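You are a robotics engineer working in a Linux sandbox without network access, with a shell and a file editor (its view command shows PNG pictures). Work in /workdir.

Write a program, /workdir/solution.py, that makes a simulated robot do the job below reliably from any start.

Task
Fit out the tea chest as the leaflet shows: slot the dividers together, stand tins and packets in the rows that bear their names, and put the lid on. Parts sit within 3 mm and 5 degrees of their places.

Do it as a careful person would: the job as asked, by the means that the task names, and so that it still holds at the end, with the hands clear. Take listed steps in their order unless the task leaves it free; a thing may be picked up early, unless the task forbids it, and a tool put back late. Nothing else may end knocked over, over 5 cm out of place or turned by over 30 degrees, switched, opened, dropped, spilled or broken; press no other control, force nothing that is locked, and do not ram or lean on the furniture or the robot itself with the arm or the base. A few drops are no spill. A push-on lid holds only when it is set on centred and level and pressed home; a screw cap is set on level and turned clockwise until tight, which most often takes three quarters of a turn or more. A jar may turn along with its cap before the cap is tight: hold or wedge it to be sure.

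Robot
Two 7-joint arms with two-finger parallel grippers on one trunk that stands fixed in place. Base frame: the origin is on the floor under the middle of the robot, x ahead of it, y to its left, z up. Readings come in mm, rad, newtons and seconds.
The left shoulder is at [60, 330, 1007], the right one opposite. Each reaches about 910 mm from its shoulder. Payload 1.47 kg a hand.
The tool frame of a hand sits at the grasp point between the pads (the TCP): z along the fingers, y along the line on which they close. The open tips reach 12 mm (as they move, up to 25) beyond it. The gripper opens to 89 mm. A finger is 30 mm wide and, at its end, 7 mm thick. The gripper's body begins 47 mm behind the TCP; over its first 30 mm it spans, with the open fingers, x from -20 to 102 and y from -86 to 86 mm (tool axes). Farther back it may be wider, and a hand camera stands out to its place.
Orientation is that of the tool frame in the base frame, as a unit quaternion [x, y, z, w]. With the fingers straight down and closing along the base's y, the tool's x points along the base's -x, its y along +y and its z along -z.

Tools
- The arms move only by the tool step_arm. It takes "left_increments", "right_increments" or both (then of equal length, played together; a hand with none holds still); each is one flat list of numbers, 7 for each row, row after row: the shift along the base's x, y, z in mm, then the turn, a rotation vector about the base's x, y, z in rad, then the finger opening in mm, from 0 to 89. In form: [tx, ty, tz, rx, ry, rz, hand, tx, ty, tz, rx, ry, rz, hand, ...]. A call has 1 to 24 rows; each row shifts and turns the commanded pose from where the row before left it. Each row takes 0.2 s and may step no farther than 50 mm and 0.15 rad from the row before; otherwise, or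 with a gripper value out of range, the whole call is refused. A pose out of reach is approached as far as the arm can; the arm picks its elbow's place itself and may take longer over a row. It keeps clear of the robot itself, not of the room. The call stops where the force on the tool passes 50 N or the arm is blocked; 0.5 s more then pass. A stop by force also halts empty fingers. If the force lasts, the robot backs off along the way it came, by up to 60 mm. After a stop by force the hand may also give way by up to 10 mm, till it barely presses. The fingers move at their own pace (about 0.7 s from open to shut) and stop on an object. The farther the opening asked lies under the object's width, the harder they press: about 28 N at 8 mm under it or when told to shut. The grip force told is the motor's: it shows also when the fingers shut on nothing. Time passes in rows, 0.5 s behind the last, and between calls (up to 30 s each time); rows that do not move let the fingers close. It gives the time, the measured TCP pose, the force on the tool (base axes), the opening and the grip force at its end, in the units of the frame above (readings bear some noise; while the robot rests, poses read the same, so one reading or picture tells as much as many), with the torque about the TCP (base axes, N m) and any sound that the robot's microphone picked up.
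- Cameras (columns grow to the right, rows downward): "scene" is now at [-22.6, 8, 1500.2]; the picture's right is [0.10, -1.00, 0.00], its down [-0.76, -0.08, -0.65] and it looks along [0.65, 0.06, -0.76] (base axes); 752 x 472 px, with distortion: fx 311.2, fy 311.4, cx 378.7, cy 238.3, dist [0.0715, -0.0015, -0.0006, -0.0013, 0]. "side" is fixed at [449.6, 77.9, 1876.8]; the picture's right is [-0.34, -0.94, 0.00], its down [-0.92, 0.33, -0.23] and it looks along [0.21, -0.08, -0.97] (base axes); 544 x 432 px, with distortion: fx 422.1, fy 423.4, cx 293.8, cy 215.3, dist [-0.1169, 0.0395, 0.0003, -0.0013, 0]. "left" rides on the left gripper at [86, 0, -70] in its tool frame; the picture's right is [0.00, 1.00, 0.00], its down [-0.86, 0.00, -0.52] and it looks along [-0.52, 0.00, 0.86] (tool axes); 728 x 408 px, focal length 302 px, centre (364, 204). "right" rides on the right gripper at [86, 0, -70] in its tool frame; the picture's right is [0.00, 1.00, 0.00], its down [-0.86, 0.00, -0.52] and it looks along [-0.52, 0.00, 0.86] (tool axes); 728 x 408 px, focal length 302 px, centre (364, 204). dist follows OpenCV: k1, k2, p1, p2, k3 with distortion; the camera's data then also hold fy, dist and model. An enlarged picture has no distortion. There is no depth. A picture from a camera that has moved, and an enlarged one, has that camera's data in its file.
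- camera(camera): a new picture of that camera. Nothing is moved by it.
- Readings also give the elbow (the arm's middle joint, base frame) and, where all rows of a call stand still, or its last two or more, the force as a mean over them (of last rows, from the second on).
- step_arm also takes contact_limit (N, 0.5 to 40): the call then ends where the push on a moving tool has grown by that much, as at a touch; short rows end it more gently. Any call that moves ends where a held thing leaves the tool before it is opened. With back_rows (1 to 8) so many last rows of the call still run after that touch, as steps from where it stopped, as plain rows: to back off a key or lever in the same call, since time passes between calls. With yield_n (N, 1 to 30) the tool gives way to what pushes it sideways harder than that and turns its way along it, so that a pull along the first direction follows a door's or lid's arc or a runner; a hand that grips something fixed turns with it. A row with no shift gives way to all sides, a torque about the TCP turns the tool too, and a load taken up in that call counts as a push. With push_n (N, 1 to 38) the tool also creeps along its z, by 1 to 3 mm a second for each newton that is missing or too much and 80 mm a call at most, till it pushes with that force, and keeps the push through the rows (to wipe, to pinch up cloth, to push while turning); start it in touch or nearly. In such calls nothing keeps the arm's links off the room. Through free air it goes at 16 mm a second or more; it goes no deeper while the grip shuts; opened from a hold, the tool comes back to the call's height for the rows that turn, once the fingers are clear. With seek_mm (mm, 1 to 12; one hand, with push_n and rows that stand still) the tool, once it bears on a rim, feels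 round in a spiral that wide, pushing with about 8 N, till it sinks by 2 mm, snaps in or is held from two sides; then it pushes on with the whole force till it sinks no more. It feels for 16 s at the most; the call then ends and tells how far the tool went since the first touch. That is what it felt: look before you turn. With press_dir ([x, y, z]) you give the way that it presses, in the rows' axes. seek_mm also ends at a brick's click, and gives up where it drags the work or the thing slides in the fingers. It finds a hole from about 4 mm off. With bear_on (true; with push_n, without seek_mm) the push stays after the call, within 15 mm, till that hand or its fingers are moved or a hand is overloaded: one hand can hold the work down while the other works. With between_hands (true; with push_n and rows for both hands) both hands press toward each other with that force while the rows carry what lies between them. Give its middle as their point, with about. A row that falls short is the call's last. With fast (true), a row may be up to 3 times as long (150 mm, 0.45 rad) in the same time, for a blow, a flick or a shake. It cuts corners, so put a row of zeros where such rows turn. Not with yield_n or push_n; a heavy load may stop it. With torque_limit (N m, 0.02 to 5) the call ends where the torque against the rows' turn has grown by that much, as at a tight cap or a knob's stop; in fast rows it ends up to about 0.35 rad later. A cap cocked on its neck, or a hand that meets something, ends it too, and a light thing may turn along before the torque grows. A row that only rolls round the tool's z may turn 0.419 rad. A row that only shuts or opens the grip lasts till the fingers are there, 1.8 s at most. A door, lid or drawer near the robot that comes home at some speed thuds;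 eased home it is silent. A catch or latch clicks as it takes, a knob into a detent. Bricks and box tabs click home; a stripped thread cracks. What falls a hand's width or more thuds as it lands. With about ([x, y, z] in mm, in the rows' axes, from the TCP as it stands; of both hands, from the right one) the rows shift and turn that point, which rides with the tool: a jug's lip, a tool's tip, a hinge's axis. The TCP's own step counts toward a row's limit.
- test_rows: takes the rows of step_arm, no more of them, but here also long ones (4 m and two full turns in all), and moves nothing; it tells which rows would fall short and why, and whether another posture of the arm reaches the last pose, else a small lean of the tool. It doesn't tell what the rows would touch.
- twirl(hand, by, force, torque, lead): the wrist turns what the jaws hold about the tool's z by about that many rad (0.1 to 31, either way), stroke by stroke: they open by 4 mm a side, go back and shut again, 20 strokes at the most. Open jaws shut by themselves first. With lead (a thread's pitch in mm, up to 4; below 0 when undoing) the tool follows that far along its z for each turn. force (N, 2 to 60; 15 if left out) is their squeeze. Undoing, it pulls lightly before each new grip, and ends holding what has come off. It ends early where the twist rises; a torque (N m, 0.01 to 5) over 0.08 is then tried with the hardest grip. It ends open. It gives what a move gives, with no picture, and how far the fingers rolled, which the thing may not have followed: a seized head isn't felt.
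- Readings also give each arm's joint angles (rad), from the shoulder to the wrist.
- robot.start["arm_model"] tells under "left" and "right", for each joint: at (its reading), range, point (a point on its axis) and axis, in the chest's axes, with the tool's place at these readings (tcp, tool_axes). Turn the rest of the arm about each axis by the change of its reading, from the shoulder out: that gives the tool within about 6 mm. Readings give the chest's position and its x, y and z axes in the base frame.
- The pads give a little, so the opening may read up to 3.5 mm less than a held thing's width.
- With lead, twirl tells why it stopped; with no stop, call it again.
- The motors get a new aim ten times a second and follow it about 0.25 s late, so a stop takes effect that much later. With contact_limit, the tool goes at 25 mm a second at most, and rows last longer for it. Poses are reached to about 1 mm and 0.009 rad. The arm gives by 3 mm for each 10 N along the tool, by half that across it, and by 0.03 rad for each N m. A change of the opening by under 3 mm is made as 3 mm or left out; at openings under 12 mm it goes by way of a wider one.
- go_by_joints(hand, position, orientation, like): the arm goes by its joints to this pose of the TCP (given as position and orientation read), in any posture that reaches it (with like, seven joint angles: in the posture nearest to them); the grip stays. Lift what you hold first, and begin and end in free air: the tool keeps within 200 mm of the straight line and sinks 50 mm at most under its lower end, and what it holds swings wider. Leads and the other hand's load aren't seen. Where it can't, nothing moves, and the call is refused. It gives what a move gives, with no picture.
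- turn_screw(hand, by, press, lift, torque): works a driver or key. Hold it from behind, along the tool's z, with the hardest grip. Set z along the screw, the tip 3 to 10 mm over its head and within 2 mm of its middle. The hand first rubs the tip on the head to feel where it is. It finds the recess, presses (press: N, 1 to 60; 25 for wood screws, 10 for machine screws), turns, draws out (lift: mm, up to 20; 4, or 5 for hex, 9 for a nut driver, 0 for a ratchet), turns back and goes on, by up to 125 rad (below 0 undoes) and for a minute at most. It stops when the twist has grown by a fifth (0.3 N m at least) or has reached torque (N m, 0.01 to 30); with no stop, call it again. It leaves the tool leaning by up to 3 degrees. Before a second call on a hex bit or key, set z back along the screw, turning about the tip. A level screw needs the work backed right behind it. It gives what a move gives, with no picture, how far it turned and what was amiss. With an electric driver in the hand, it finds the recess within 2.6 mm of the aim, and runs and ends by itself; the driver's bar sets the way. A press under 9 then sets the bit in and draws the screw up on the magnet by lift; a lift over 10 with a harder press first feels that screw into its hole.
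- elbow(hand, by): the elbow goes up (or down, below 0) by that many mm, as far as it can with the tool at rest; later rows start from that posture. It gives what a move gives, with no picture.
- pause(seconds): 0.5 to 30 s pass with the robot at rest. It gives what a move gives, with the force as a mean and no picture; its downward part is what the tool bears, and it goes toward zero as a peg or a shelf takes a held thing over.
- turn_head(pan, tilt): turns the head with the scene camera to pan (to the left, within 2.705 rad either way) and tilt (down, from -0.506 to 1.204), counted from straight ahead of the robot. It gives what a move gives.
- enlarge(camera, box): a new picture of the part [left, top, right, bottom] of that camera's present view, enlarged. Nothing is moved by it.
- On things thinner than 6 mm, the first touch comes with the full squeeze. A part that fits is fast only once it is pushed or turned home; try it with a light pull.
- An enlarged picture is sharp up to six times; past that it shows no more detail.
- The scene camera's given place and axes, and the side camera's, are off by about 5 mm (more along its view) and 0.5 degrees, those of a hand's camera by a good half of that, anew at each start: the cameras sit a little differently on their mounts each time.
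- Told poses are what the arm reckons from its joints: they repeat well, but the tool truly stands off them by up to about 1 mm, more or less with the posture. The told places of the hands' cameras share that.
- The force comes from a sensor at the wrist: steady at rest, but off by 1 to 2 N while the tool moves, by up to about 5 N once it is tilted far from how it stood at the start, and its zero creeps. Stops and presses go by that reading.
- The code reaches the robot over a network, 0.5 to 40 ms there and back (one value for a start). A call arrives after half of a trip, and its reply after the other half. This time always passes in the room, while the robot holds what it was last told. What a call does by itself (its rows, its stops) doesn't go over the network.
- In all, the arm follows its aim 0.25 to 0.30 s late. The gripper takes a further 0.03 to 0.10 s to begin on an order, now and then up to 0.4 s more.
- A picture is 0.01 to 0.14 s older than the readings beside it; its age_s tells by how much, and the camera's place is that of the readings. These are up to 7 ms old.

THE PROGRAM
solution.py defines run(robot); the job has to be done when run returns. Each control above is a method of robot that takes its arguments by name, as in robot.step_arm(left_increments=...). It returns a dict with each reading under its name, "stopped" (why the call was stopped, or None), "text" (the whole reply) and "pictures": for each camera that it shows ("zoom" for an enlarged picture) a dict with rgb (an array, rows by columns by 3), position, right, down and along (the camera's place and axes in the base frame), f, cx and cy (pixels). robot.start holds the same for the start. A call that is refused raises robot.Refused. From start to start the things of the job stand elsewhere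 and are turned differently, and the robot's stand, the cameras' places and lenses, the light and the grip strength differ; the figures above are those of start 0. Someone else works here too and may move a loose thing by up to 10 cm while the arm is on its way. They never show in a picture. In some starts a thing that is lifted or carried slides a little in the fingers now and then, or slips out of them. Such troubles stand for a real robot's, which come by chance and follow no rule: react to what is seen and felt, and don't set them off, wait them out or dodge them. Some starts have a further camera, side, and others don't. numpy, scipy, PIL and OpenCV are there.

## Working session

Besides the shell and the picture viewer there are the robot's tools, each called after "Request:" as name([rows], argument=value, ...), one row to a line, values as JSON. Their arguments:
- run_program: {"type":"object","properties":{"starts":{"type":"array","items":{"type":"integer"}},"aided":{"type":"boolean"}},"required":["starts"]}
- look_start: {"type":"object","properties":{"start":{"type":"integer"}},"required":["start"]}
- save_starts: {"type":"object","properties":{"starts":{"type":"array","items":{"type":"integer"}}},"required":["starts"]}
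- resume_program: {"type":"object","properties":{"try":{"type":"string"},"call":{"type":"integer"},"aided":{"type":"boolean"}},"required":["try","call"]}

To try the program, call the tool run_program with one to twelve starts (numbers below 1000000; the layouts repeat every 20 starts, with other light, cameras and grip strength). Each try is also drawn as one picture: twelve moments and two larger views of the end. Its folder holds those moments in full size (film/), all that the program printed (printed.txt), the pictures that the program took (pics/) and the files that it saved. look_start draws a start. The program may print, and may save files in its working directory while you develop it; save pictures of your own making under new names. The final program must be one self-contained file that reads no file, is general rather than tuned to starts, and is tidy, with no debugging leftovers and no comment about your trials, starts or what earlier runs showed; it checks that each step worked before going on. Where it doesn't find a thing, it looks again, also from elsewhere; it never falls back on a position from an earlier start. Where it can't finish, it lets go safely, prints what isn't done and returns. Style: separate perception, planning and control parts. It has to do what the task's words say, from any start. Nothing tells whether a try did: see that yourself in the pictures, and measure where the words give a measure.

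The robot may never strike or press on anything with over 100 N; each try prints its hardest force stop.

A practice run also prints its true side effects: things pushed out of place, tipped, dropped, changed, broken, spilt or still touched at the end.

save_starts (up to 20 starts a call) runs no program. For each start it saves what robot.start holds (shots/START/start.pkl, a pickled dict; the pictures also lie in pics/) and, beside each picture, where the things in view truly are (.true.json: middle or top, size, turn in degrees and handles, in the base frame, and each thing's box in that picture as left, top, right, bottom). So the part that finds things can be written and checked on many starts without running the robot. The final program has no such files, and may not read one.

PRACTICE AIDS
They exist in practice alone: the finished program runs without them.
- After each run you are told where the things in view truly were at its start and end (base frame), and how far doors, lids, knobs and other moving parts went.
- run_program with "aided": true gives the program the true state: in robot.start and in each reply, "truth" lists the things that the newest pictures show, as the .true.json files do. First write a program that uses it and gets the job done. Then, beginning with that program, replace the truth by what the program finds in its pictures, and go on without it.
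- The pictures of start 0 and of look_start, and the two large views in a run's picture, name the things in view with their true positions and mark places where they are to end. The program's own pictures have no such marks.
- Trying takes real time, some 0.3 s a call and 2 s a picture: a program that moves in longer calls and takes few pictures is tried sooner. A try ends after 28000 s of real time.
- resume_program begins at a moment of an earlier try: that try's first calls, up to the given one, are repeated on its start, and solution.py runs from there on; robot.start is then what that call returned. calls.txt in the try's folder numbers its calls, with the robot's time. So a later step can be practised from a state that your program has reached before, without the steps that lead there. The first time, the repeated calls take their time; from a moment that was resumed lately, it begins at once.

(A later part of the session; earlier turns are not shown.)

```bash
cd /workdir; cat src/00_head.py src/10_geometry.py src/20_shapes.py
```

```text
"""Fit out the tea chest: two long and three short dividers, twelve tins and packets, the lid.

Parts of this file: geometry, shapes, perception, planning, control, and the job itself.
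Lengths are in mm, forces in N, angles in rad unless a name or a comment says degrees.
"""
import functools
import itertools

import cv2
import numpy as np
from scipy.spatial.transform import Rotation


# ======================================================================================
# Geometry
# ======================================================================================

X, Y, Z = np.eye(3)
DEG = np.pi / 180


def unit(v):
    v = np.asarray(v, float)
    return v / np.maximum(np.linalg.norm(v, axis=-1, keepdims=True), 1e-12)


def length(v):
    return float(np.linalg.norm(v))


def turn(vector):
    """The rotation matrix (or matrices) of a rotation vector (or vectors)."""
    return Rotation.from_rotvec(vector).as_matrix()


def turn_of(matrix):
    return Rotation.from_matrix(matrix).as_rotvec()


def angle(a, b):
    return float(np.arccos(np.clip(unit(a) @ unit(b), -1, 1)))


def heading(v):
    return float(np.arctan2(v[1], v[0]))


class Pose:
    """A place p and axes R (as columns). Calling it maps own points to outer ones."""

    def __init__(self, p=(0, 0, 0), R=None):
        self.p = np.array(p, float)
        self.R = np.eye(3) if R is None else np.array(R, float)

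    def __call__(self, points):
        return np.asarray(points, float) @ self.R.T + self.p

    def __matmul__(self, other):
        return Pose(self(other.p), self.R @ other.R)

    def __add__(self, shift):
        return Pose(self.p + shift, self.R)

    def inverse(self):
        return Pose(-self.p @ self.R, self.R.T)

    def local(self, points):
        return (np.asarray(points, float) - self.p) @ self.R

    def turned(self, vector, about=None):
        """Turned by a rotation vector in outer axes, about a point (else its own place)."""
        about = self.p if about is None else about
        R = turn(vector)
        return Pose(about + R @ (self.p - about), R @ self.R)

    def turn_to(self, other):
        return turn_of(other.R @ self.R.T)

    def toward(self, other, share):
        return self.turned(share * self.turn_to(other)) + share * (other.p - self.p)

    x = property(lambda self: self.R[:, 0])
    y = property(lambda self: self.R[:, 1])
    z = property(lambda self: self.R[:, 2])


def level_pose(p, yaw=0.0):
    return Pose(p, turn(yaw * Z))


def axes_from(z, x):
    """Axes with this z, and x as near as can be to the given one."""
    z = unit(z)
    y = unit(np.cross(z, x))
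    return np.column_stack([np.cross(y, z), y, z])


# ======================================================================================
# Shapes: the parts of the kit and the robot's own body
# ======================================================================================

# Colours as (hue in degrees, hue tolerance, least saturation).
COLOURS = {"blue": (222, 24, 0.25), "green": (115, 45, 0.28),
           "yellow": (46, 11, 0.70), "red": (0, 11, 0.58),
           "pale wood": (35, 9, 0.30), "red wood": (18, 9, 0.45)}

BOARD_TINT = np.array([1.32, 1.0, 0.665])     # red, green and blue of the board under the kit

CELL = 66.0                     # pitch of the chest's cells
FLOOR = 8.0                     # heights over the chest's underside
LEDGE = 15.0
RIM = 34.0
INNER = (96.0, 129.0)           # half sizes of the chest's inside
OUTER = (112.0, 145.0)          # half sizes of its base, and of the lid
STRIP = (-99.0, 27.0)           # the rows' colour strips on the front wall: x, half length
ROWS = CELL * np.array([1.5, 0.5, -0.5, -1.5])
KNOB = (70.0, 13.5)             # the head of the lid's knob: height over the lid's foot, radius


def block(x, y, z):
    """A box as its low and high corner. Each side is a range, or a half size."""
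    spans = [sorted(s) if np.ndim(s) else (-s, s) for s in (x, y, z)]
    return np.array(spans, float).T


def block_distance(blocks, points):
    out = np.maximum(blocks[:, None, 0] - points, points - blocks[:, None, 1])
    return (np.linalg.norm(np.maximum(out, 0), axis=2) + np.minimum(out.max(2), 0)).min(0)


def rectangle(hx, hy, cx=0.0, cy=0.0):
    return np.array([(-hx, -hy), (hx, -hy), (hx, hy), (-hx, hy)]) + (cx, cy)


def circle(radius, corners=36):
    angles = np.arange(corners) * 2 * np.pi / corners
    return radius / np.cos(np.pi / corners) * np.column_stack([np.cos(angles), np.sin(angles)])


def outward(outline):
    """The outward normals of the sides of an anticlockwise outline."""
    sides = unit(np.roll(outline, -1, 0) - outline)
    return np.column_stack([sides[:, 1], -sides[:, 0], np.zeros(len(sides))])


def loop(outline, z, face=None, side=1):
    """Edges round an outline at height z, between its sides and a level face.

    An edge is (start, end, normal, other normal, seen only as a silhouette).
    """
    corners = np.column_stack([outline, np.full(len(outline), z)])
    return [(a, b, side * n if side else face, side * n if face is None else face, False)
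            for a, b, n in zip(corners, np.roll(corners, -1, 0), outward(outline))]


def uprights(outline, low, high, smooth=False):
    normals = outward(outline)
    return [(np.array([*c, low]), np.array([*c, high]), n, m, smooth)
            for c, n, m in zip(outline, normals, np.roll(normals, 1, 0))]


def prism(outline, half):
    return loop(outline, half, Z) + loop(outline, -half, -Z) + uprights(outline, -half, half)


def box_surface(box, spacing, share=1.0):
    """Points on the faces of a box, and their normals."""
    middle, half = box.mean(0), (box[1] - box[0]) / 2
    ticks = [np.linspace(-share * h, share * h, int(np.ceil(2 * h / spacing)) + 1) for h in half]
    faces = [(middle + point, side * np.eye(3)[k]) for k in range(3) for side in (-1, 1)
             for point in itertools.product(*ticks[:k], [side * half[k]], *ticks[k + 1:])]
    return tuple(map(np.array, zip(*faces)))


class Shape:
    """A kind of part: points along its edges, solid blocks and, maybe, a coloured skin."""

    def __init__(self, name, half, edges, blocks=None, colour=None, is_round=False):
        self.name, self.half, self.colour, self.is_round = name, np.array(half), colour, is_round
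        self.blocks = np.array([block(*half)] if blocks is None else blocks)
        self.hull, self.convex = self.blocks, blocks is None
        self.radius = length(self.half)
        self.corners = np.array(list(itertools.product(
            *zip(self.blocks[:, 0].min(0), self.blocks[:, 1].max(0)))))
        self.core = np.concatenate([box_surface(box.mean(0) + 0.65 * (box - box.mean(0)), 12)[0]
                                    for box in self.blocks])
        rows = []
        for start, end, normal, other, smooth in edges:
            size = length(end - start)
            count = max(1, round(size / (10 if smooth else np.clip(size / 35, 2.5, 6.0))))
            rows += [(start + (end - start) * (i + 0.5) / count, unit(end - start),
                      normal, other, smooth) for i in range(count)]
        rows = [rows[i] for i in np.random.default_rng(0).permutation(len(rows))]
        self.points, self.along, self.normal, self.other, self.smooth = map(np.array, zip(*rows))
        if is_round:
            ring = np.column_stack([unit(circle(1, 12)), np.zeros(12)])
            self.skin = np.concatenate([ring * 23 + h * half[2] * Z for h in (-0.3, 0.45, 0.75)]
                                       + [ring * r + half[2] * Z for r in (11, 17)])
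            self.skin_normal = np.concatenate([ring] * 3 + [np.tile(Z, (24, 1))])
        elif colour:
            self.skin, self.skin_normal = box_surface(block(*half), 16, 0.75)


def make_chest():
    ix, iy = INNER
    edges = (loop(rectangle(ix, iy), RIM, Z, -1) + loop(rectangle(ix, iy), FLOOR, None, -1)
             + loop(rectangle(ix + 6, iy + 6), RIM, Z) + loop(rectangle(ix + 8, iy + 8), RIM - 2, Z)
             + loop(rectangle(ix + 8, iy + 8), LEDGE) + loop(rectangle(*OUTER), LEDGE, Z)
             + loop(rectangle(*OUTER), 0) + uprights(rectangle(*OUTER), 0, LEDGE))
    blocks = [block(*OUTER, (0, FLOOR))]
    for side in (-1, 1):
        for width, top in ((6, RIM), (8, RIM - 2), (16, LEDGE)):
            blocks += [block((side * ix, side * (ix + width)), iy + width, (0, top)),
                       block(ix + width, (side * iy, side * (iy + width)), (0, top))]
        for x in (-39, -27, 27, 39):
            edges += loop(rectangle(1, 2, x, side * (iy - 2)), RIM, Z, 0)
    for y in ROWS:
        edges += loop(rectangle(3, STRIP[1], STRIP[0], y), RIM, Z, 0)
    return Shape("chest", (*OUTER, RIM), edges, blocks)


def make_lid():
    ox, oy = OUTER
    top, wall = 49.5, 7.0
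    edges = (loop(rectangle(ox, oy), top, Z) + loop(rectangle(ox - wall, oy - wall), top, Z, -1)
             + loop(rectangle(ox, oy), 0) + loop(rectangle(ox - wall, oy - wall), 0, None, -1)
             + uprights(rectangle(ox, oy), 0, top))
    blocks = [block(KNOB[1], KNOB[1], (KNOB[0] - 5, KNOB[0] + 5))]
    for side in (-1, 1):
        blocks += [block((side * (ox - wall), side * ox), oy, (0, top)),
                   block(ox, (side * (oy - wall), side * oy), (0, top))]
    lid = Shape("lid", (ox, oy, top), edges, blocks)
    lid.hull = np.array(blocks + [block(ox, oy, (top - 3, top))])      # with its clear pane
    return lid


def make_divider(name, colour, half_length, slots, slot_side, flare):
    """A board along x, 6 thick and 28 high, slotted half way from its upper or lower side."""
    half_slot, half_height = 3.4, 14.0
    outline = [(-half_length, half_height), (-half_length, -half_height)]
    for x in slots:
        notch = [(half_slot + flare, -half_height), (half_slot, 2 * flare - half_height)]
        notch = notch[:2 if flare else 1] + [(half_slot, 0)]
        outline += [(x - u, v) for u, v in notch] + [(x + u, v) for u, v in notch[::-1]]
    outline += [(half_length, -half_height), (half_length, half_height)]
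    stand = turn(-slot_side * np.pi / 2 * X)
    edges = [(*(stand @ v for v in edge[:4]), False) for edge in prism(np.array(outline), 3.0)]
    ends = [-half_length, *(x + s * half_slot for x in slots for s in (-1, 1)), half_length]
    blocks = [block(half_length, 3, (0, -slot_side * half_height))]
    blocks += [block(span, 3, half_height) for span in zip(ends[::2], ends[1::2])]
    return Shape(name, (half_length, 3.0, half_height), edges, blocks, colour)


def band(outline, half_height):
    """The edges of the printed band near the foot of a tin or packet."""
    return loop(outline, -0.64 * half_height) + loop(outline, -0.44 * half_height)


def make_tin(name, colour, height):
    top, rim, body = height / 2, circle(23.4), circle(23.0)
    edges = (loop(rim, top - 0.5, Z) + loop(circle(19.9), top, Z, 0) + loop(rim, 0.7 - top, -Z)
             + uprights(body, -top, top, smooth=True) + band(body, top))
    return Shape(name, (23.5, 23.5, top), edges, colour=colour, is_round=True)


def make_packet(name, colour):
    edges = prism(rectangle(21.7, 21.7), 24.7) + band(rectangle(22, 22), 25)
    return Shape(name, (22.0, 22.0, 25.0), edges, colour=colour)


CHEST = make_chest()
LID = make_lid()
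LONG = make_divider("long divider", "pale wood", 128.5, (-CELL, 0, CELL), 1, 1.6)
SHORT = make_divider("short divider", "red wood", 95.2, (-CELL / 2, CELL / 2), -1, 0)
HOLDER = Shape("holder", (7.0, 9.6, 5.0), prism(rectangle(7, 9.6), 5),
               [block(7, (3.6, 9.6), 5), block(7, (-9.6, -3.6), 5)])
GOODS = (make_tin("milk tin", "blue", 48), make_tin("cocoa tin", "green", 52),
         make_packet("tea packet", "yellow"), make_packet("sugar packet", "red"))
DIVIDERS = (LONG, SHORT)
KIT = {LID: 1, LONG: 2, SHORT: 3, **dict.fromkeys(GOODS, 3)}


class Thing:
    """A part and where it is."""

    def __init__(self, shape, pose):
        self.shape, self.pose = shape, pose
        self.held = False               # in a hand
        self.seated = False             # slotted home, and so a part of the chest

    @property
    def solid(self):
        return self.pose, self.shape.blocks

    @property
    def corners(self):
        return self.pose(self.shape.corners)

    def distance(self, points):
        """From each point to the thing; below zero inside it."""
        local = self.pose.local(points)
        if self.shape.is_round:
            local = np.column_stack([np.hypot(*local.T[:2]), 0 * local[:, 1], local[:, 2]])
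        return block_distance(self.shape.hull, local)


SIDES = {"left": 1, "right": -1}
SHOULDER = {side: np.array([60.0, 330.0 * sign, 1007.0]) for side, sign in SIDES.items()}
FLANGE = 247.0                  # how far behind the TCP the wrist begins
EYE = Pose((86.4, 0.0, -70.4), axes_from((-0.518, 0, 0.855), Y))    # hand camera, tool frame


def fingertip(opening):
    """How far the finger tips reach beyond the TCP."""
    return float(np.sqrt(55.0 ** 2 - (opening / 2 - 8.6) ** 2) - 29.9)


def hand_blocks(opening):
    """Fingers, gripper body, camera and wrist, in the tool frame."""
    tip, gap = fingertip(opening), opening / 2
    blocks = [block(20, 58 + 0.63 * gap, (-77, -47)), block(42, 64, (-250, -77)),
              block((70, 104), 20, (-104, -56)), block((-72, 80), 25, (-175, -104))]
    for side in (-1, 1):
        blocks += [block(15, (side * gap, side * (gap + 7)), (tip - 38, tip)),
                   block(9, (side * gap, side * (gap + 13)), (tip - 38, tip - 8)),
                   block(18, (side * (gap + 2), side * (gap + 24)), (-47, tip - 32)),
                   block(18, (side * (gap + 2), side * (gap + 42)), (-47, tip - 48))]
    return np.array(blocks)


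def arm_solids(side, tool, opening, elbow):
    """The hand and, roughly, the links of an arm as solids."""
    flange = tool((0, 0, -FLANGE))
    wrist = flange + 76 * unit(np.cross(tool.z, np.cross(SHOULDER[side] - flange, tool.z)))
    solids = [(tool, hand_blocks(opening))]
    for a, b, width in ((SHOULDER[side], elbow, 55), (elbow, wrist, 58), (wrist, flange, 48)):
        link = Pose((a + b) / 2, axes_from(b - a, np.cross(b - a, Z) + 1e-3 * Y))
        solids.append((link, block(width, width, length(b - a) / 2 + 35)[None]))
    return solids
```

```bash
cd /workdir; cat src/30_vision.py
```

```text
# ======================================================================================
# Perception I: fitting shapes to pictures
# ======================================================================================

ORIENTATIONS = 12               # bins for the direction of an edge in a picture
CHROMA = 2.0                    # how much more an edge in colour counts than one in brightness
GRAZE = 0.2                     # the sine of the flattest angle at which a face's edges are used


def ray_entry(eye, rays, solids, shrink=0.0):
    """For each ray, the multiple of it at which it first enters one of the solids."""
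    first = np.full(len(rays), np.inf)
    directions = unit(rays)
    for pose, blocks in solids:
        low, high = blocks[:, 0].min(0), blocks[:, 1].max(0)
        to_middle = pose((low + high) / 2) - eye
        aside = to_middle @ to_middle - np.maximum(directions @ to_middle, 0) ** 2
        near = np.flatnonzero(aside < length(high - low) ** 2 / 4)
        if not len(near):
            continue
        origin, slope = pose.local(eye), 1 / (rays[near] @ pose.R + 1e-12)
        enter, leave = -np.inf, np.inf
        for k in range(3):
            a = np.outer(blocks[:, 0, k] + shrink - origin[k], slope[:, k])
            b = np.outer(blocks[:, 1, k] - shrink - origin[k], slope[:, k])
            enter, leave = np.maximum(enter, np.minimum(a, b)), np.minimum(leave, np.maximum(a, b))
        enter = np.where((enter < leave) & (enter > 0), enter, np.inf).min(0)
        first[near] = np.minimum(first[near], enter)
    return first


class Slack:
    """An unknown small motion, shift then turn, with the spread (mm, degrees) it may have."""

    def __init__(self, shift, turning):
        self.sigma = np.r_[np.broadcast_to(shift, 3), np.broadcast_to(turning, 3) * DEG] + 1e-6
        self.value = np.zeros(6)

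    def set(self, value):
        self.value = value


class Mount(Slack):
    """How a camera differs from its data: a small motion, and gains that undo its colour cast."""

    gains = np.ones(3, np.float32)


class Guess(Slack):
    """A thing's pose as a motion from a prior pose, along the given axes (else the base's).

    Riders are things that move along with it.
    """

    def __init__(self, thing, shift, turning, axes=None, about=None, riders=()):
        super().__init__(shift, turning)
        self.thing, self.prior = thing, thing.pose
        self.axes = np.eye(3) if axes is None else axes
        self.about = thing.pose.p if about is None else about
        self.riders = {rider: thing.pose.inverse() @ rider.pose for rider in riders}

    def poses(self, values):
        R = turn(values[:, 3:] @ self.axes.T)
        p = self.about + R @ (self.prior.p - self.about) + values[:, :3] @ self.axes.T
        return p, R @ self.prior.R

    def set(self, value):
        self.value = value
        p, R = self.poses(value[None])
        self.thing.pose = Pose(p[0], R[0])
        for rider, local in self.riders.items():
            rider.pose = self.thing.pose @ local


class View:
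    """A picture with its camera. The mount corrects the camera, the slack this picture alone."""

    def __init__(self, picture, mount, robot_solids):
        self.rgb = np.ascontiguousarray(picture["rgb"], np.uint8)
        self.size = np.array(self.rgb.shape[1::-1])
        self.f, self.centre = picture["f"], np.array([picture["cx"], picture["cy"]])
        axes = np.column_stack([picture["right"], picture["down"], picture["along"]])
        self.told = Pose(picture["position"], Rotation.from_matrix(axes).as_matrix())
        self.mount, self.slack, self.robot_solids = mount, Slack(0, 0), robot_solids
        self.image = cv2.GaussianBlur(self.rgb.astype(np.float32), (0, 0), 0.7)
        self.glare = self.rgb.max(2) > 248      # too bright to show a colour
        self._distances, self._masks = None, {}

    @property
    def pose(self):
        motion = self.mount.value + self.slack.value
        return self.told @ Pose(motion[:3], turn(motion[3:]))

    def move_to(self, pose):
        motion = self.told.inverse() @ pose
        self.slack.value = np.r_[motion.p, turn_of(motion.R)] - self.mount.value

    def fix(self):
        """Keep the camera where it is now."""
        pose, self.slack = self.pose, Slack(0, 0)
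        self.told = pose @ self.pose.inverse() @ self.told

    def pixels(self, seen):
        return self.centre + self.f * seen[..., :2] / np.maximum(seen[..., 2:], 1e-3)

    def project(self, points):
        return self.pixels(self.pose.local(points))

    def rays(self, pixels):
        flat = (np.asarray(pixels, float) - self.centre) / self.f
        return np.concatenate([flat, np.ones_like(flat[..., :1])], -1) @ self.pose.R.T

    def on_plane(self, pixels, z):
        eye, rays = self.pose.p, self.rays(pixels)
        return eye + rays * ((z - eye[2]) / rays[..., 2:])

    def inside(self, pixels, margin=4):
        return ((pixels > margin) & (pixels < self.size - margin)).all(-1)

    def sample(self, image, pixels):
        at = (pixels - 0.5).astype(np.float32)
        return cv2.remap(image, at[..., 0], at[..., 1], cv2.INTER_LINEAR,
                         borderMode=cv2.BORDER_REPLICATE)

    def mask(self, colour):
        if colour not in self._masks:
            hsv = cv2.cvtColor(self.image * self.mount.gains / 255, cv2.COLOR_RGB2HSV)
            hue, tolerance, saturation = COLOURS[colour]
            self._masks[colour] = ((abs((hsv[..., 0] - hue + 180) % 360 - 180) < tolerance)
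                                   & (hsv[..., 1] > saturation) & (hsv[..., 2] > 0.08))
        return self._masks[colour]

    @property
    def distances(self):
        """For each direction, each pixel's distance to the nearest edge that runs that way."""
        if self._distances is None:
            smooth = cv2.GaussianBlur(self.image, (0, 0), 0.7)
            grey = smooth.mean(2, keepdims=True)
            smooth, gain = grey + CHROMA * (smooth - grey), 1 / (0.5 + grey / 200)
            gx, gy = (cv2.Sobel(smooth, -1, *d) * gain for d in ((1, 0), (0, 1)))
            xx, yy, xy = ((a * b).sum(2) for a, b in ((gx, gx), (gy, gy), (gx, gy)))
            across, strength = 0.5 * np.arctan2(2 * xy, xx - yy), np.sqrt(xx + yy)
            least = max(26.0, 2.6 * float(np.median(strength)))
            edges = cv2.Canny((strength * np.cos(across)).astype(np.int16),
                              (strength * np.sin(across)).astype(np.int16),
                              least, 1.7 * least, L2gradient=True) > 0
            bins = (across + np.pi / 2) * ORIENTATIONS / np.pi
            gap = [abs((bins - k + ORIENTATIONS / 2) % ORIENTATIONS - ORIENTATIONS / 2)
                   for k in range(ORIENTATIONS)]
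            self._distances = np.array([
                cv2.distanceTransform(np.uint8(~(edges & (g < 1.1))), cv2.DIST_L2, 3) for g in gap])
        return self._distances

    def depth_map(self, solids, step=4):
        """The depth at which each pixel meets the robot or one of these solids."""
        grid = np.stack(np.meshgrid(*(np.arange(step / 2, n + step, step) for n in self.size)), -1)
        depth = ray_entry(self.pose.p, self.rays(grid.reshape(-1, 2)), solids + self.robot_solids)
        return depth.reshape(grid.shape[:2]).repeat(step, 0).repeat(step, 1)

    def edge_offsets(self, pixels, normals, window):
        """How far along each normal the nearest strong edge lies, and its strength."""
        steps = np.arange(-np.ceil(window.max()) - 1, np.ceil(window.max()) + 1.01, 0.5)
        across = pixels[:, None] + steps[:, None] * normals[:, None]
        tangents = normals[:, None, ::-1] * (-1, 1)
        profile = sum(self.sample(self.image, across + k * tangents) for k in (-1.5, 0, 1.5)) / 3
        slope = np.linalg.norm(profile[:, 2:] - profile[:, :-2], axis=2)
        before, here, after, steps = slope[:, :-2], slope[:, 1:-1], slope[:, 2:], steps[2:-2]
        peak = (here > before) & (here >= after) & (abs(steps) <= window[:, None])
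        merit = peak * here * np.exp(-0.5 * (steps / (0.6 * window[:, None])) ** 2)
        best = np.arange(len(pixels)), merit.argmax(1)
        bend = np.minimum(before[best] - 2 * here[best] + after[best], -1e-6)
        offsets = steps[best[1]] + 0.25 * (before[best] - after[best]) / bend
        return np.where(peak[best], offsets, 0), peak[best] * here[best]


def facing(shape, eyes, count=None):
    """Which edge points show from eyes given in the shape's frame, and not just at a graze."""
    points = shape.points[:count]
    first, second = (eyes @ n.T - (points * n).sum(1) for n in (shape.normal[:count], shape.other[:count]))
    graze = GRAZE * np.linalg.norm(eyes, axis=-1, keepdims=True)
    return np.where(shape.smooth[:count], first * second < 0, np.maximum(first, second) > graze)


def agreement(view, depth, shape, p, R, tolerance, count=300):
    """For poses p, R: how well the edges, and the colour, match; and how many points show."""
    camera = view.pose
    R, p = np.float32(camera.R.T @ R), np.float32(camera.local(p))
    eyes = -np.einsum("ni,nij->nj", p, R)

    def look_up(points, shown):
        seen = np.float32(points) @ R.transpose(0, 2, 1) + p[:, None]
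        pixels = view.pixels(seen)
        shown = shown & view.inside(pixels) & (seen[..., 2] > 20)
        u, v = (np.where(shown, pixels[..., k], 0).astype(int) for k in (0, 1))
        return seen, u, v, shown & (depth[v, u] > seen[..., 2] - 3)

    seen, u, v, shown = look_up(shape.points[:count], facing(shape, eyes, count))
    along = np.float32(shape.along[:count]) @ R.transpose(0, 2, 1)
    du, dv = (along[..., k] * seen[..., 2] - seen[..., k] * along[..., 2] for k in (0, 1))
    bins = np.rint(np.arctan2(dv, du) * (ORIENTATIONS / np.pi)).astype(int) % ORIENTATIONS
    reach = np.maximum(tolerance * view.f / np.maximum(seen[..., 2], 20), 1.5) + 0.7
    match = np.clip(1.3 * (1 - view.distances[bins, v, u] / reach), 0, 1)
    sums = [(match * shown).sum(1), shown.sum(1), np.zeros(len(p)), np.zeros(len(p))]
    if shape.colour:
        front = eyes @ shape.skin_normal.T > (shape.skin * shape.skin_normal).sum(1) + 30
        _, u, v, shown = look_up(shape.skin, front)
        coloured = view.mask(shape.colour)[v, u] & shown
        sums[2:] = coloured.sum(1), (coloured | shown & ~view.glare[v, u]).sum(1)
    return np.array(sums, float)


class Scorer:
    """Rates poses of a shape against some views, with other things in the way."""

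    def __init__(self, views, shape, others):
        self.views, self.shape = views, shape
        self.depths = [view.depth_map([thing.solid for thing in others]) for view in views]

    def sums(self, p, R, tolerance, count=300):
        return np.concatenate([
            sum(agreement(view, depth, self.shape, p[i:i + 1000], R[i:i + 1000], tolerance, count)
                for view, depth in zip(self.views, self.depths))
            for i in range(0, len(p), 1000)], 1)

    def __call__(self, p, R, tolerance, count=300):
        edges, shown, colour, skin = self.sums(p, R, tolerance, count)
        score = edges / (shown + 0.1 * min(count, len(self.shape.points)))
        return (score + colour / (skin + 4)) / 2 if self.shape.colour else score

    def of(self, pose):
        """The share of a pose's visible edges that the pictures bear out, if its colour shows."""
        edges, shown, colour, skin = self.sums(pose.p[None], pose.R[None], 1.0, 900)[:, 0]
        return float(edges / (shown + 6) * min(1, 4 * (colour + 3) / (skin + 12)))


def search(scorer, guess, starts=None, draws=1200, keep=12):
    """Set a guess to the best pose within about twice its spread, from coarse to fine."""
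    random = np.random.default_rng(1)
    reach = max(guess.sigma[:3].max(), guess.sigma[3:].max() * guess.thing.shape.radius * 0.6)
    best, share = np.zeros((1, 6)) if starts is None else starts, 1.0
    while True:
        tolerance = max(1.0, 0.6 * share * reach)
        values = best[random.integers(len(best), size=draws)]
        values = np.concatenate([best, values + share * guess.sigma * random.normal(size=(draws, 6))])
        score = scorer(*guess.poses(values), min(tolerance, 5.0))
        score -= 0.004 * ((values / guess.sigma) ** 2).sum(1)
        best = values[np.argsort(-score)[:keep]]
        if share * reach < 0.5:
            break
        share, draws = share * 0.55, max(300, draws // 2)
    guess.set(best[0])


def slide_along(scorer, guess):
    """Move a long thing lengthwise to where it fits best. Tells whether that is elsewhere."""
    values = np.tile(guess.value, (81, 1))
    slides = np.linspace(-20, 20, 81)
    values[:, :3] += np.outer(slides, guess.thing.pose.x @ guess.axes)
    best = np.argmax(scorer(*guess.poses(values), 1.0, 900) - 0.012 * (abs(slides) > 1))
    if abs(slides[best]) > 1:
        guess.set(values[best])
    return abs(slides[best]) > 1


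def edge_residuals(view, thing, others, window):
    """Edge points of a thing, their slopes (pixels per mm), offsets (pixels) and weights."""
    shape, pose, camera = thing.shape, thing.pose, view.pose
    points = pose(shape.points)
    seen = camera.local(points)
    use = facing(shape, pose.local(camera.p)) & view.inside(view.pixels(seen)) & (seen[:, 2] > 20)
    solids = [t.solid for t in others if t is not thing or not shape.convex] + view.robot_solids
    use[use] = ray_entry(camera.p, points[use] - camera.p, solids, shrink=0.3) > 1
    if not use.any():
        return None
    points, seen, along = points[use], seen[use], shape.along[use] @ pose.R.T @ camera.R
    across = np.cross(seen, along)
    across /= np.maximum(np.linalg.norm(across[:, :2], axis=1, keepdims=True), 1e-9)
    scale = view.f / seen[:, 2]
    offsets, strength = view.edge_offsets(view.pixels(seen), across[:, :2],
                                          np.clip(window * scale, 1.6, 12))
    noise = np.hypot(0.25, 0.15 * scale)
    weights = np.clip(strength / 10 - 0.2, 0, 1) / (3 * noise) ** 2
    return points, across @ camera.R.T * scale[:, None], offsets, weights, noise + window * scale / 8


def fit(views, guesses, things, mounts=(), windows=(1.5, 1.2, 0.9, 0.7, 0.6)):
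    """Refine the guesses, the views' slack and these camera mounts on the pictures' edges."""
    unknowns = [*guesses, *mounts, *(view.slack for view in views)]
    columns = {id(u): slice(6 * i, 6 * i + 6) for i, u in enumerate(unknowns)}
    sigma = np.concatenate([u.sigma for u in unknowns])
    fitted = [(guess, thing) for guess in guesses for thing in (guess.thing, *guess.riders)
              if thing is guess.thing or thing.seated]

    def motion(slopes, points, centre, axes):
        return np.hstack([slopes @ axes, np.cross(points - centre, slopes) @ axes])

    for window in windows:
        rows = []
        for view, (guess, thing) in itertools.product(views, fitted):
            found = edge_residuals(view, thing, things, window)
            if found is None:
                continue
            points, slopes = found[:2]
            jacobian = np.zeros((len(points), len(sigma)))
            pivot = guess.about + guess.axes @ guess.value[:3]
            jacobian[:, columns[id(guess)]] = motion(slopes, points, pivot, guess.axes)
            for unknown in (view.slack, view.mount):
                if id(unknown) in columns:
                    jacobian[:, columns[id(unknown)]] = -motion(slopes, points, view.pose.p, view.pose.R)
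            rows.append((jacobian * sigma, *found[2:]))
        if not rows:
            return
        jacobian, offsets, weights, usual = map(np.concatenate, zip(*rows))
        so_far = np.concatenate([u.value for u in unknowns]) / sigma
        step = np.zeros(len(sigma))
        for _ in range(4):
            robust = weights / (1 + ((offsets - jacobian @ step) / usual) ** 2)
            weighted = jacobian.T * robust
            step = np.linalg.solve(weighted @ jacobian + np.eye(len(sigma)), weighted @ offsets - so_far)
        for unknown in unknowns:
            unknown.set(unknown.value + (step * sigma)[columns[id(unknown)]])
```

```bash
cd /workdir; cat src/40_world.py
```

```text
# ======================================================================================
# Perception II: finding the parts and keeping track of them
# ======================================================================================

SEEN = 0.5                      # the least score at which a thing counts as seen


def rest_height(shape, attitude):
    return -(shape.corners @ attitude[2]).min()


@functools.lru_cache(maxsize=None)
def attitudes(shape, any_way_up):
    """The turns in which a tin or packet is looked for."""
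    spins = [turn(spin * DEG * Z) for spin in range(0, 1 if shape.is_round else 90, 18)]
    tilts = np.linspace(0, np.pi, 9) if any_way_up else [0]
    return [turn(yaw * Z) @ turn(tilt * X) @ spin for tilt in tilts for spin in spins
            for yaw in np.linspace(0, 2 * np.pi, 1 + int(17 * np.sin(tilt)), endpoint=False)]


def flips(shape):
    """The turns that stand a tin or packet on another face and leave its outline much the same."""
    quarters = [] if shape.is_round else [side * np.pi / 2 * axis for side in (-1, 1) for axis in (X, Y)]
    return [Pose(R=turn(vector)) for vector in (np.pi * X, *quarters)]


def line_candidates(view, shape, floors, any_way_up):
    """Poses that lay an upper edge of the shape along a straight line of the picture."""
    found = []
    grey = cv2.cvtColor(view.rgb, cv2.COLOR_RGB2GRAY)
    lines = cv2.createLineSegmentDetector().detect(grey)[0]
    lines = np.zeros((0, 2, 2)) if lines is None else lines.reshape(-1, 2, 2) + 0.5
    for quarters, floor in itertools.product(range(4 if any_way_up and shape in DIVIDERS else 1), floors):
        attitude = turn(quarters * np.pi / 2 * X)
        half = abs(attitude) @ shape.half
        z = floor + rest_height(shape, attitude)
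        for a, b in view.on_plane(lines, z + half[2]):
            size, along = length(b - a), unit(b - a)
            for k in (0, 1):
                if not 45 < size < 2 * half[k] + 8:
                    continue
                R = turn((heading(along) - k * np.pi / 2) * Z) @ attitude
                play = max(half[k] - size / 2, 0)
                for slide in np.linspace(-play, play, int(play / 3) + 2):
                    for side in (-1, 1):
                        p = (a + b) / 2 + slide * along + side * half[1 - k] * np.cross(Z, along)
                        found.append(((p[0], p[1], z), R))
    return found


def colour_spots(views, shape, floors, known):
    """Likely middles of a tin or packet: where the views show its colour, and no known one explains it."""
    votes, points = [], []
    for view in views:
        width, height = view.size
        taken = np.isfinite(view.depth_map([t.solid for t in known if t.shape in GOODS]))
        free = np.float32(view.mask(shape.colour) & ~taken[:height, :width])
        step = max(2, int(6 * view.f / length(view.on_plane(view.size / 2, floors[0]) - view.pose.p)))
        dense = cv2.blur(free, (6 * step, 6 * step))
        pixels = np.argwhere(dense[::step, ::step] > 0.35)[:, ::-1] * step + 0.5
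        points += [view.on_plane(pixels, floor + shape.half[2]) for floor in floors]
        votes.append(dense)
    points = np.concatenate(points)
    share, count = np.zeros((2, len(points)))
    for view, dense in zip(views, votes):
        pixels, eye = view.project(points), view.pose.p
        shown = view.inside(pixels) & (ray_entry(eye, points - eye, view.robot_solids) > 1)
        share[shown] += dense[tuple(pixels[shown].astype(int).T[::-1])]
        count += shown
    return points, share / (count + 0.3)


def best_apart(p, scores, count, apart, R=None):
    """The indices of the best places, no two of them nearer than a distance unless turned otherwise."""
    chosen, left = [], np.argsort(-scores)
    while len(left) and len(chosen) < count:
        chosen.append(left[0])
        differs = np.linalg.norm(p[left] - p[left[0]], axis=1) > apart
        left = left[differs if R is None else differs | (R[left, :, 2] @ R[left[0], :, 2] < 0.7)]
    return chosen


def find_chest(view):
    """The chest, from the four colour strips in a line on its front wall; or None."""
    strips = []
    for colour in (shape.colour for shape in GOODS):
        count, labels = cv2.connectedComponents(np.uint8(view.mask(colour)))
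        for label in range(1, count):
            pixels = np.argwhere(labels == label)[:, ::-1] + 0.5
            if len(pixels) >= 12:
                thin, wide = np.sqrt(np.linalg.eigvalsh(np.cov(pixels.T)) + 0.05)
                if wide > 3 * thin and wide > 3:
                    strips.append((colour, pixels.mean(0), wide * np.sqrt(12)))
    best, best_score = None, SEEN
    for (colour, a, size), (other, b, _) in itertools.permutations(strips, 2):
        if colour == other or not 0.9 < length(b - a) / size < 1.7:
            continue
        for apart in (2, 3):
            for _, c, _ in strips:
                if length(a + apart * (b - a) - c) < 0.2 * size:
                    chest, score = chest_at_strips(view, a, c, apart)
                    if score > best_score:
                        best, best_score = chest, score
    return best


def chest_at_strips(view, first, later, apart):
    """The best chest for two strips that lie so many rows apart, and its score."""
    eye = view.pose.p
    a, b = view.on_plane(np.array([first, later]), eye[2] - 1) - eye
    a, b = eye + np.array([a, b]) * apart * CELL / length(b - a)
    R = turn((heading(a - b) - np.pi / 2) * Z)
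    scorer, results = Scorer([view], CHEST, []), []
    for row in ROWS[:len(ROWS) - apart]:
        chest = Thing(CHEST, Pose(a - R @ (STRIP[0], row, RIM), R))
        guess = Guess(chest, (2, 2, 12), (0, 0, 1), axes_from(a - eye, X))
        guess.sigma[3:] = 0.5 * DEG
        search(scorer, guess, draws=300)
        results.append((chest, scorer.of(chest.pose)))
    chest, score = max(results, key=lambda result: result[1])
    return Thing(CHEST, level_pose(chest.pose.p, heading(chest.pose.x))), score


def word_turn(view, thing):
    """By how much to turn a tin's or packet's frame so that the word on top runs along -y.

    Gives None where the word can't be read.
    """
    top = thing.pose @ Pose(thing.shape.half[2] * Z)
    ticks = np.linspace(18, -18, 73)
    x, y = np.meshgrid(ticks, ticks, indexing="ij")
    pixels = view.project(top(np.stack([x, y, 0 * x], -1)))
    if not view.inside(pixels).all() or angle(top.z, view.pose.p - top.p) > 60 * DEG:
        return None
    face = view.sample(view.image, pixels)
    ink = np.linalg.norm(face - cv2.medianBlur(np.uint8(face), 25), axis=2) * (np.hypot(x, y) < 17.5)
    word = np.zeros((60, 260), np.uint8)
    cv2.putText(word, thing.shape.name.split()[0].upper(), (8, 50), cv2.FONT_HERSHEY_SIMPLEX, 1.8, 255, 8)
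    left, upper, width, height = cv2.boundingRect(word)
    word = word[upper:upper + height, left:left + width]
    inked = np.argwhere(ink > 0.5 * np.percentile(ink, 97)) - 36.0
    spread, directions = np.linalg.eigh(inked.T @ inked / len(inked))
    size = np.clip(np.rint(np.sqrt(spread[::-1]) * (3.5, 3.3)), 4, 72).astype(int)
    word = np.float32(cv2.resize(word, tuple(size), interpolation=cv2.INTER_AREA))
    slant = np.degrees(np.arctan2(*directions[:, 1]))
    matches = {}
    for degrees in (slant + half + fine for half in (0, 180) for fine in range(-5, 6)):
        upright = cv2.warpAffine(np.float32(ink), cv2.getRotationMatrix2D((36, 36), degrees, 1), (73, 73))
        matches[degrees] = cv2.matchTemplate(upright, word, cv2.TM_CCOEFF_NORMED).max()
    degrees = max(matches, key=matches.get)
    if matches[degrees] < 0.4:
        return None
    return -DEG * (degrees if thing.shape.is_round else 90 * round(degrees / 90))


class World:
    """What is known of the chest and the parts round it."""

    def __init__(self, chest):
        self.chest, self.things, self.rows = chest, [chest], None
        self.table = chest.pose.p[2]
        self.homes = []                 # the things as they stood at first
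        self.misses = []                # tool poses at which a grasp has failed

    def besides(self, thing):
        return [other for other in self.things if other is not thing]

    def of_kind(self, shape):
        return [thing for thing in self.things if thing.shape is shape]

    def missing(self):
        return [shape for shape, count in KIT.items() for _ in range(count - len(self.of_kind(shape)))]

    def in_chest(self, thing):
        return bool((abs(self.chest.pose.local(thing.pose.p)[:2]) < OUTER).all()) and not thing.held

    def astray(self, thing):
        """Whether a thing is anywhere but upright on the table."""
        return self.in_chest(thing) or not self.level(thing)

    def uncovered(self):
        return any(not self.astray(lid) for lid in self.of_kind(LID))

    def forget(self, thing):
        self.things = self.besides(thing)

    def score(self, views, thing):
        return Scorer(views, thing.shape, self.besides(thing)).of(thing.pose)

    def shows(self, views, thing):
        """The share of a thing's edge points that these views can show, summed over them."""
        scorer = Scorer(views, thing.shape, self.besides(thing))
        return scorer.sums(thing.pose.p[None], thing.pose.R[None], 1.0)[1, 0] / min(300, len(thing.shape.points))

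    def sight_chest(self, view, calibrated=True):
        """Where one view alone sees the chest, or None."""
        seen, others = Thing(CHEST, self.chest.pose), self.besides(self.chest)
        scorer, found = Scorer([view], CHEST, others), {}

        def try_out(guess, draws):
            search(scorer, guess, draws=draws)
            fit([view], [guess], others + [seen])
            found[seen.pose] = scorer.of(seen.pose)

        for spread in (2.5,) if calibrated else (20, 10):
            try_out(Guess(seen, (spread, spread, min(spread, 10)), (0, 0, spread / 9)), int(300 * spread))
        first = max(found, key=found.get)
        sight = first.p - view.pose.p
        # The chest's many parallel edges match in part at slightly wrong distances as well.
        for share in () if calibrated else np.linspace(-0.03, 0.03, 8):
            seen.pose = first + share * sight
            try_out(Guess(seen, (1.5, 1.5, length(sight) / 300), 0.6, axes_from(sight, X)), 500)
        return max(found, key=found.get) if max(found.values()) >= SEEN else None

    def register(self, view, seen):
        """Move a view's camera so that the chest, which it sees at some pose, is where it belongs."""
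        view.move_to(self.chest.pose @ seen.inverse() @ view.pose)

    def calibrate(self, views):
        """Place the chest on the table and correct the cameras' mounts. Gives the views used."""
        self.chest.pose.p[2] = self.table
        seen = {view: self.sight_chest(view, calibrated=False) for view in views}
        used = [view for view in views if seen[view]]
        if not used:
            return []
        weights = [length(seen[view].p - view.pose.p) ** -2 for view in used]
        p, x = np.average([(seen[view].p, seen[view].x) for view in used], 0, weights)
        self.chest.pose = level_pose((*p[:2], self.table), heading(x))
        mounts = {view.mount: [other for other in used if other.mount is view.mount] for view in used}
        for mount, own in mounts.items():
            for view in own:
                self.register(view, seen[view])
            shared = np.mean([view.slack.value for view in own], 0)
            mount.set(mount.value + shared)
            for view in own:
                view.slack.value, view.slack.sigma = view.slack.value - shared, Slack(0.35, 0.04).sigma
        fit(used, [Guess(self.chest, (20, 20, 0.05), (0, 0, 3))], [self.chest], list(mounts),
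            (1.5, 1.5, 1.2, 1, 0.8, 0.6, 0.6))
        for mount, own in mounts.items():
            self.balance(mount, own)
        return [view for view in used if self.score([view], self.chest) >= SEEN]

    def balance(self, mount, views):
        """Undo a camera's colour cast, by the board round the chest."""
        outline = rectangle(*np.add(OUTER, 14))
        ring = np.concatenate([np.linspace(a, b, 30) for a, b in zip(outline, np.roll(outline, 1, 0))])
        points, seen = self.chest.pose(np.column_stack([ring, np.zeros(len(ring))])), []
        for view in views:
            pixels, eye = view.project(points), view.pose.p
            clear = ray_entry(eye, points - eye, [self.chest.solid] + view.robot_solids) > 1
            seen += list(view.sample(view.image, pixels[None])[0, clear & view.inside(pixels)] + 1)
        if len(seen) > 20:
            tint = np.median([colour / colour[1] for colour in seen], 0)
            mount.gains = np.float32(np.clip(BOARD_TINT / tint, 0.75, 1.3))

    def align(self, views):
        """Shift each of these views a little, so that it agrees with the known things."""
        for view in views:
            view.slack = Slack(1.5, 0.2)
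        fit(views, [Guess(thing, 0.01, 0.01) for thing in self.things if thing.shape is not HOLDER],
            self.things, windows=(3, 2.5, 2, 1.5, 1, 0.7))
        for view in views:
            view.fix()

    def read_rows(self, view):
        """Which goods each row is marked for."""
        along = np.linspace(-0.8, 0.8, 9) * STRIP[1]
        pixels = view.project(self.chest.pose([[(STRIP[0], y + d, RIM) for d in along] for y in ROWS]))
        share = {shape: view.sample(np.float32(view.mask(shape.colour)), pixels).mean(1) for shape in GOODS}
        self.rows = max(itertools.permutations(GOODS),
                        key=lambda order: sum(share[shape][i] for i, shape in enumerate(order)))

    def level(self, thing):
        """Set a thing that nearly stands on the table or in the chest exactly so. Tells if it does."""
        pose, floor = thing.pose, self.table
        if thing.shape in KIT and self.in_chest(thing):
            floor = self.chest.pose.p[2] + (LEDGE if thing.shape is LID else FLOOR)
        z = floor + rest_height(thing.shape, np.eye(3))
        if abs(pose.p[2] - z) > 2.5 or (1 - pose.z[2] ** 2) * thing.shape.radius ** 2 > 4 or pose.z[2] < 0:
            return False
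        thing.pose = level_pose((*pose.p[:2], z), heading(pose.x))
        return True

    def resting_guess(self, thing, shift, turning):
        """A guess for a thing that is not held: level things only slide and turn."""
        if thing.shape in DIVIDERS and self.in_chest(thing) and thing.pose.z[2] > 0.98:
            return Guess(thing, (0.4, 0.6, shift), (2, turning, 0.3), thing.pose.R)
        if not self.level(thing):
            return self.free_guess(thing, shift, turning)
        if thing.shape is LID and self.in_chest(thing):
            return Guess(thing, shift, 0.7)
        return Guess(thing, (shift, shift, 0.3), (0, 0, 0 if thing.shape.is_round else turning))

    @staticmethod
    def free_guess(thing, shift, turning):
        own = (3 * turning if thing.shape in DIVIDERS else turning, turning,
               0 if thing.shape.is_round else turning)
        return Guess(thing, shift, own, thing.pose.R)

    def chest_guess(self, shift, turning, without=None):
        contents = [t for t in self.besides(without) if t.shape in KIT and self.in_chest(t)]
        guess = Guess(self.chest, (shift, shift, 0.5), (0, 0, turning), riders=contents)
        guess.prior = guess.prior + (self.table - guess.prior.p[2]) * Z
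        guess.value[2] = self.chest.pose.p[2] - self.table
        return guess

    def track(self, views, guess, anchored=False, least=SEEN):
        """Find a thing near its known pose; where it is not seen the pose stays as it was.

        Anchored, the chest is fitted along with it, so the two agree closely.
        """
        thing = guess.thing
        scorer = Scorer(views, thing.shape, self.besides(thing))
        guesses = [guess, self.chest_guess(1, 0.2, thing)] if anchored else [guess]
        unknowns = guesses + [view.slack for view in views]
        things = self.things + [thing] * (thing not in self.things)
        before = [unknown.value for unknown in unknowns]
        best, best_score = before, 0.0
        for searching in (False, True):
            if searching:
                search(scorer, guess, draws=600 if thing.shape in GOODS else 1500)
            fit(views, guesses, things)
            if thing.shape in DIVIDERS and slide_along(scorer, guess):
                fit(views, guesses, things)
            score = scorer.of(thing.pose)
            if score > best_score + 0.02:
                best, best_score = [unknown.value for unknown in unknowns], score
            for unknown, value in zip(unknowns, before):
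                unknown.set(value)
        for unknown, value in zip(unknowns, best if best_score >= least else before):
            unknown.set(value)
        return best_score

    def move_chest(self, pose):
        """Take the chest, with what stands in it, to be at another pose."""
        self.chest_guess(0, 0).set(np.r_[(pose.p - self.chest.pose.p)[:2], 0, 0, 0, self.chest.pose.turn_to(pose)[2]])

    def track_chest(self, views):
        """Follow the chest, and with it what stands in it. Tells whether it was seen."""
        return any(self.track(views, self.chest_guess(shift, shift / 3)) >= SEEN for shift in (1.5, 7))

    def confirm(self, views, thing):
        """Check a thing against new views, and forget it if it has moved much or is gone."""
        known = thing.pose
        if self.shows(views, thing) < 0.2:
            return
        score = self.track(views, self.resting_guess(thing, 2, 1))
        moved = length(thing.pose.p - known.p)
        if score < SEEN or moved > 5:
            self.forget(thing)
        elif not self.level(thing) or (moved < 1.6 and length(known.turn_to(thing.pose)) < 2 * DEG):
            thing.pose = known

    def overlaps(self, thing):
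        """Whether a thing would take up the room of a known one."""
        return any((a.distance(b.pose(b.shape.core)) < -0.5).mean() > 0.06
                   for other in self.besides(thing) if other.shape is not HOLDER
                   for a, b in ((other, thing), (thing, other)))

    def candidates(self, views, shape, any_way_up):
        """Likely poses of a missing shape anywhere in these views."""
        wanted, scorer = self.missing().count(shape), Scorer(views, shape, self.things)
        floors = self.table + (np.arange(0, 57, 8 if shape in GOODS else 11) if any_way_up else np.zeros(1))

        def best_of(found, count):
            if not found:
                return []
            p, R = map(np.array, zip(*found))
            return [Pose(p[i], R[i]) for i in best_apart(p, scorer(p, R, 4.5, 120), count, 14, R)]

        if shape not in GOODS:
            lines = [pose for view in views for pose in line_candidates(view, shape, floors, any_way_up)]
            return best_of(lines, 2 * wanted + 5)
        points, votes = colour_spots(views, shape, floors, self.things)
        poses = []
        for i in best_apart(points, votes, 2 * wanted + 1, 30):
            near = np.linalg.norm(points - points[i], axis=1) < 22
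            spots = points[near][best_apart(points[near], votes[near], 40, 6 if any_way_up else 3)]
            poses += best_of(list(itertools.product(spots, attitudes(shape, any_way_up))), 1 + any_way_up)
        return poses

    def rate(self, views, shape, pose, any_way_up):
        """Fit a new thing near a pose. Gives its score and the thing."""
        thing = Thing(shape, pose)
        guess = (self.free_guess if any_way_up else self.resting_guess)(
            thing, 4, 8 if shape in GOODS else 3 if any_way_up else 0.8)
        score = self.track(views, guess, least=0)
        in_view = np.any([view.inside(view.project(thing.corners)) for view in views], 0).mean()
        return score * (in_view > 0.7), thing

    def find(self, views, shape, any_way_up):
        """Add the missing things of a kind: those that stand upright on the table, or all."""
        if shape not in self.missing():
            return
        rated = [self.rate(views, shape, pose, free) for free in {False, any_way_up}
                 for pose in self.candidates(views, shape, free)]
        if any_way_up and shape in GOODS:
            p, scores = np.array([t.pose.p for _, t in rated]), np.array([score for score, _ in rated])
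            for i in best_apart(p, scores, self.missing().count(shape) + 1, 30):
                rated += [self.rate(views, shape, rated[i][1].pose @ flip, True)
                          for flip in flips(shape) if scores[i] > 0.35]
        for score, thing in sorted(rated, key=lambda pair: -pair[0]):
            if score > SEEN and shape in self.missing() and not self.overlaps(thing):
                self.level(thing)
                self.things.append(thing)

    def note_layout(self):
        """Remember where the parts stand at first, and add the blocks that hold the dividers."""
        self.homes = [Thing(t.shape, t.pose) for t in self.things if t.shape in KIT and not self.astray(t)]
        for home in [t for t in self.homes if t.shape in DIVIDERS]:
            x = home.shape.half[0] - 27
            self.things += [Thing(HOLDER, home.pose @ Pose((side * x, 0, -9))) for side in (-1, 1)]
```

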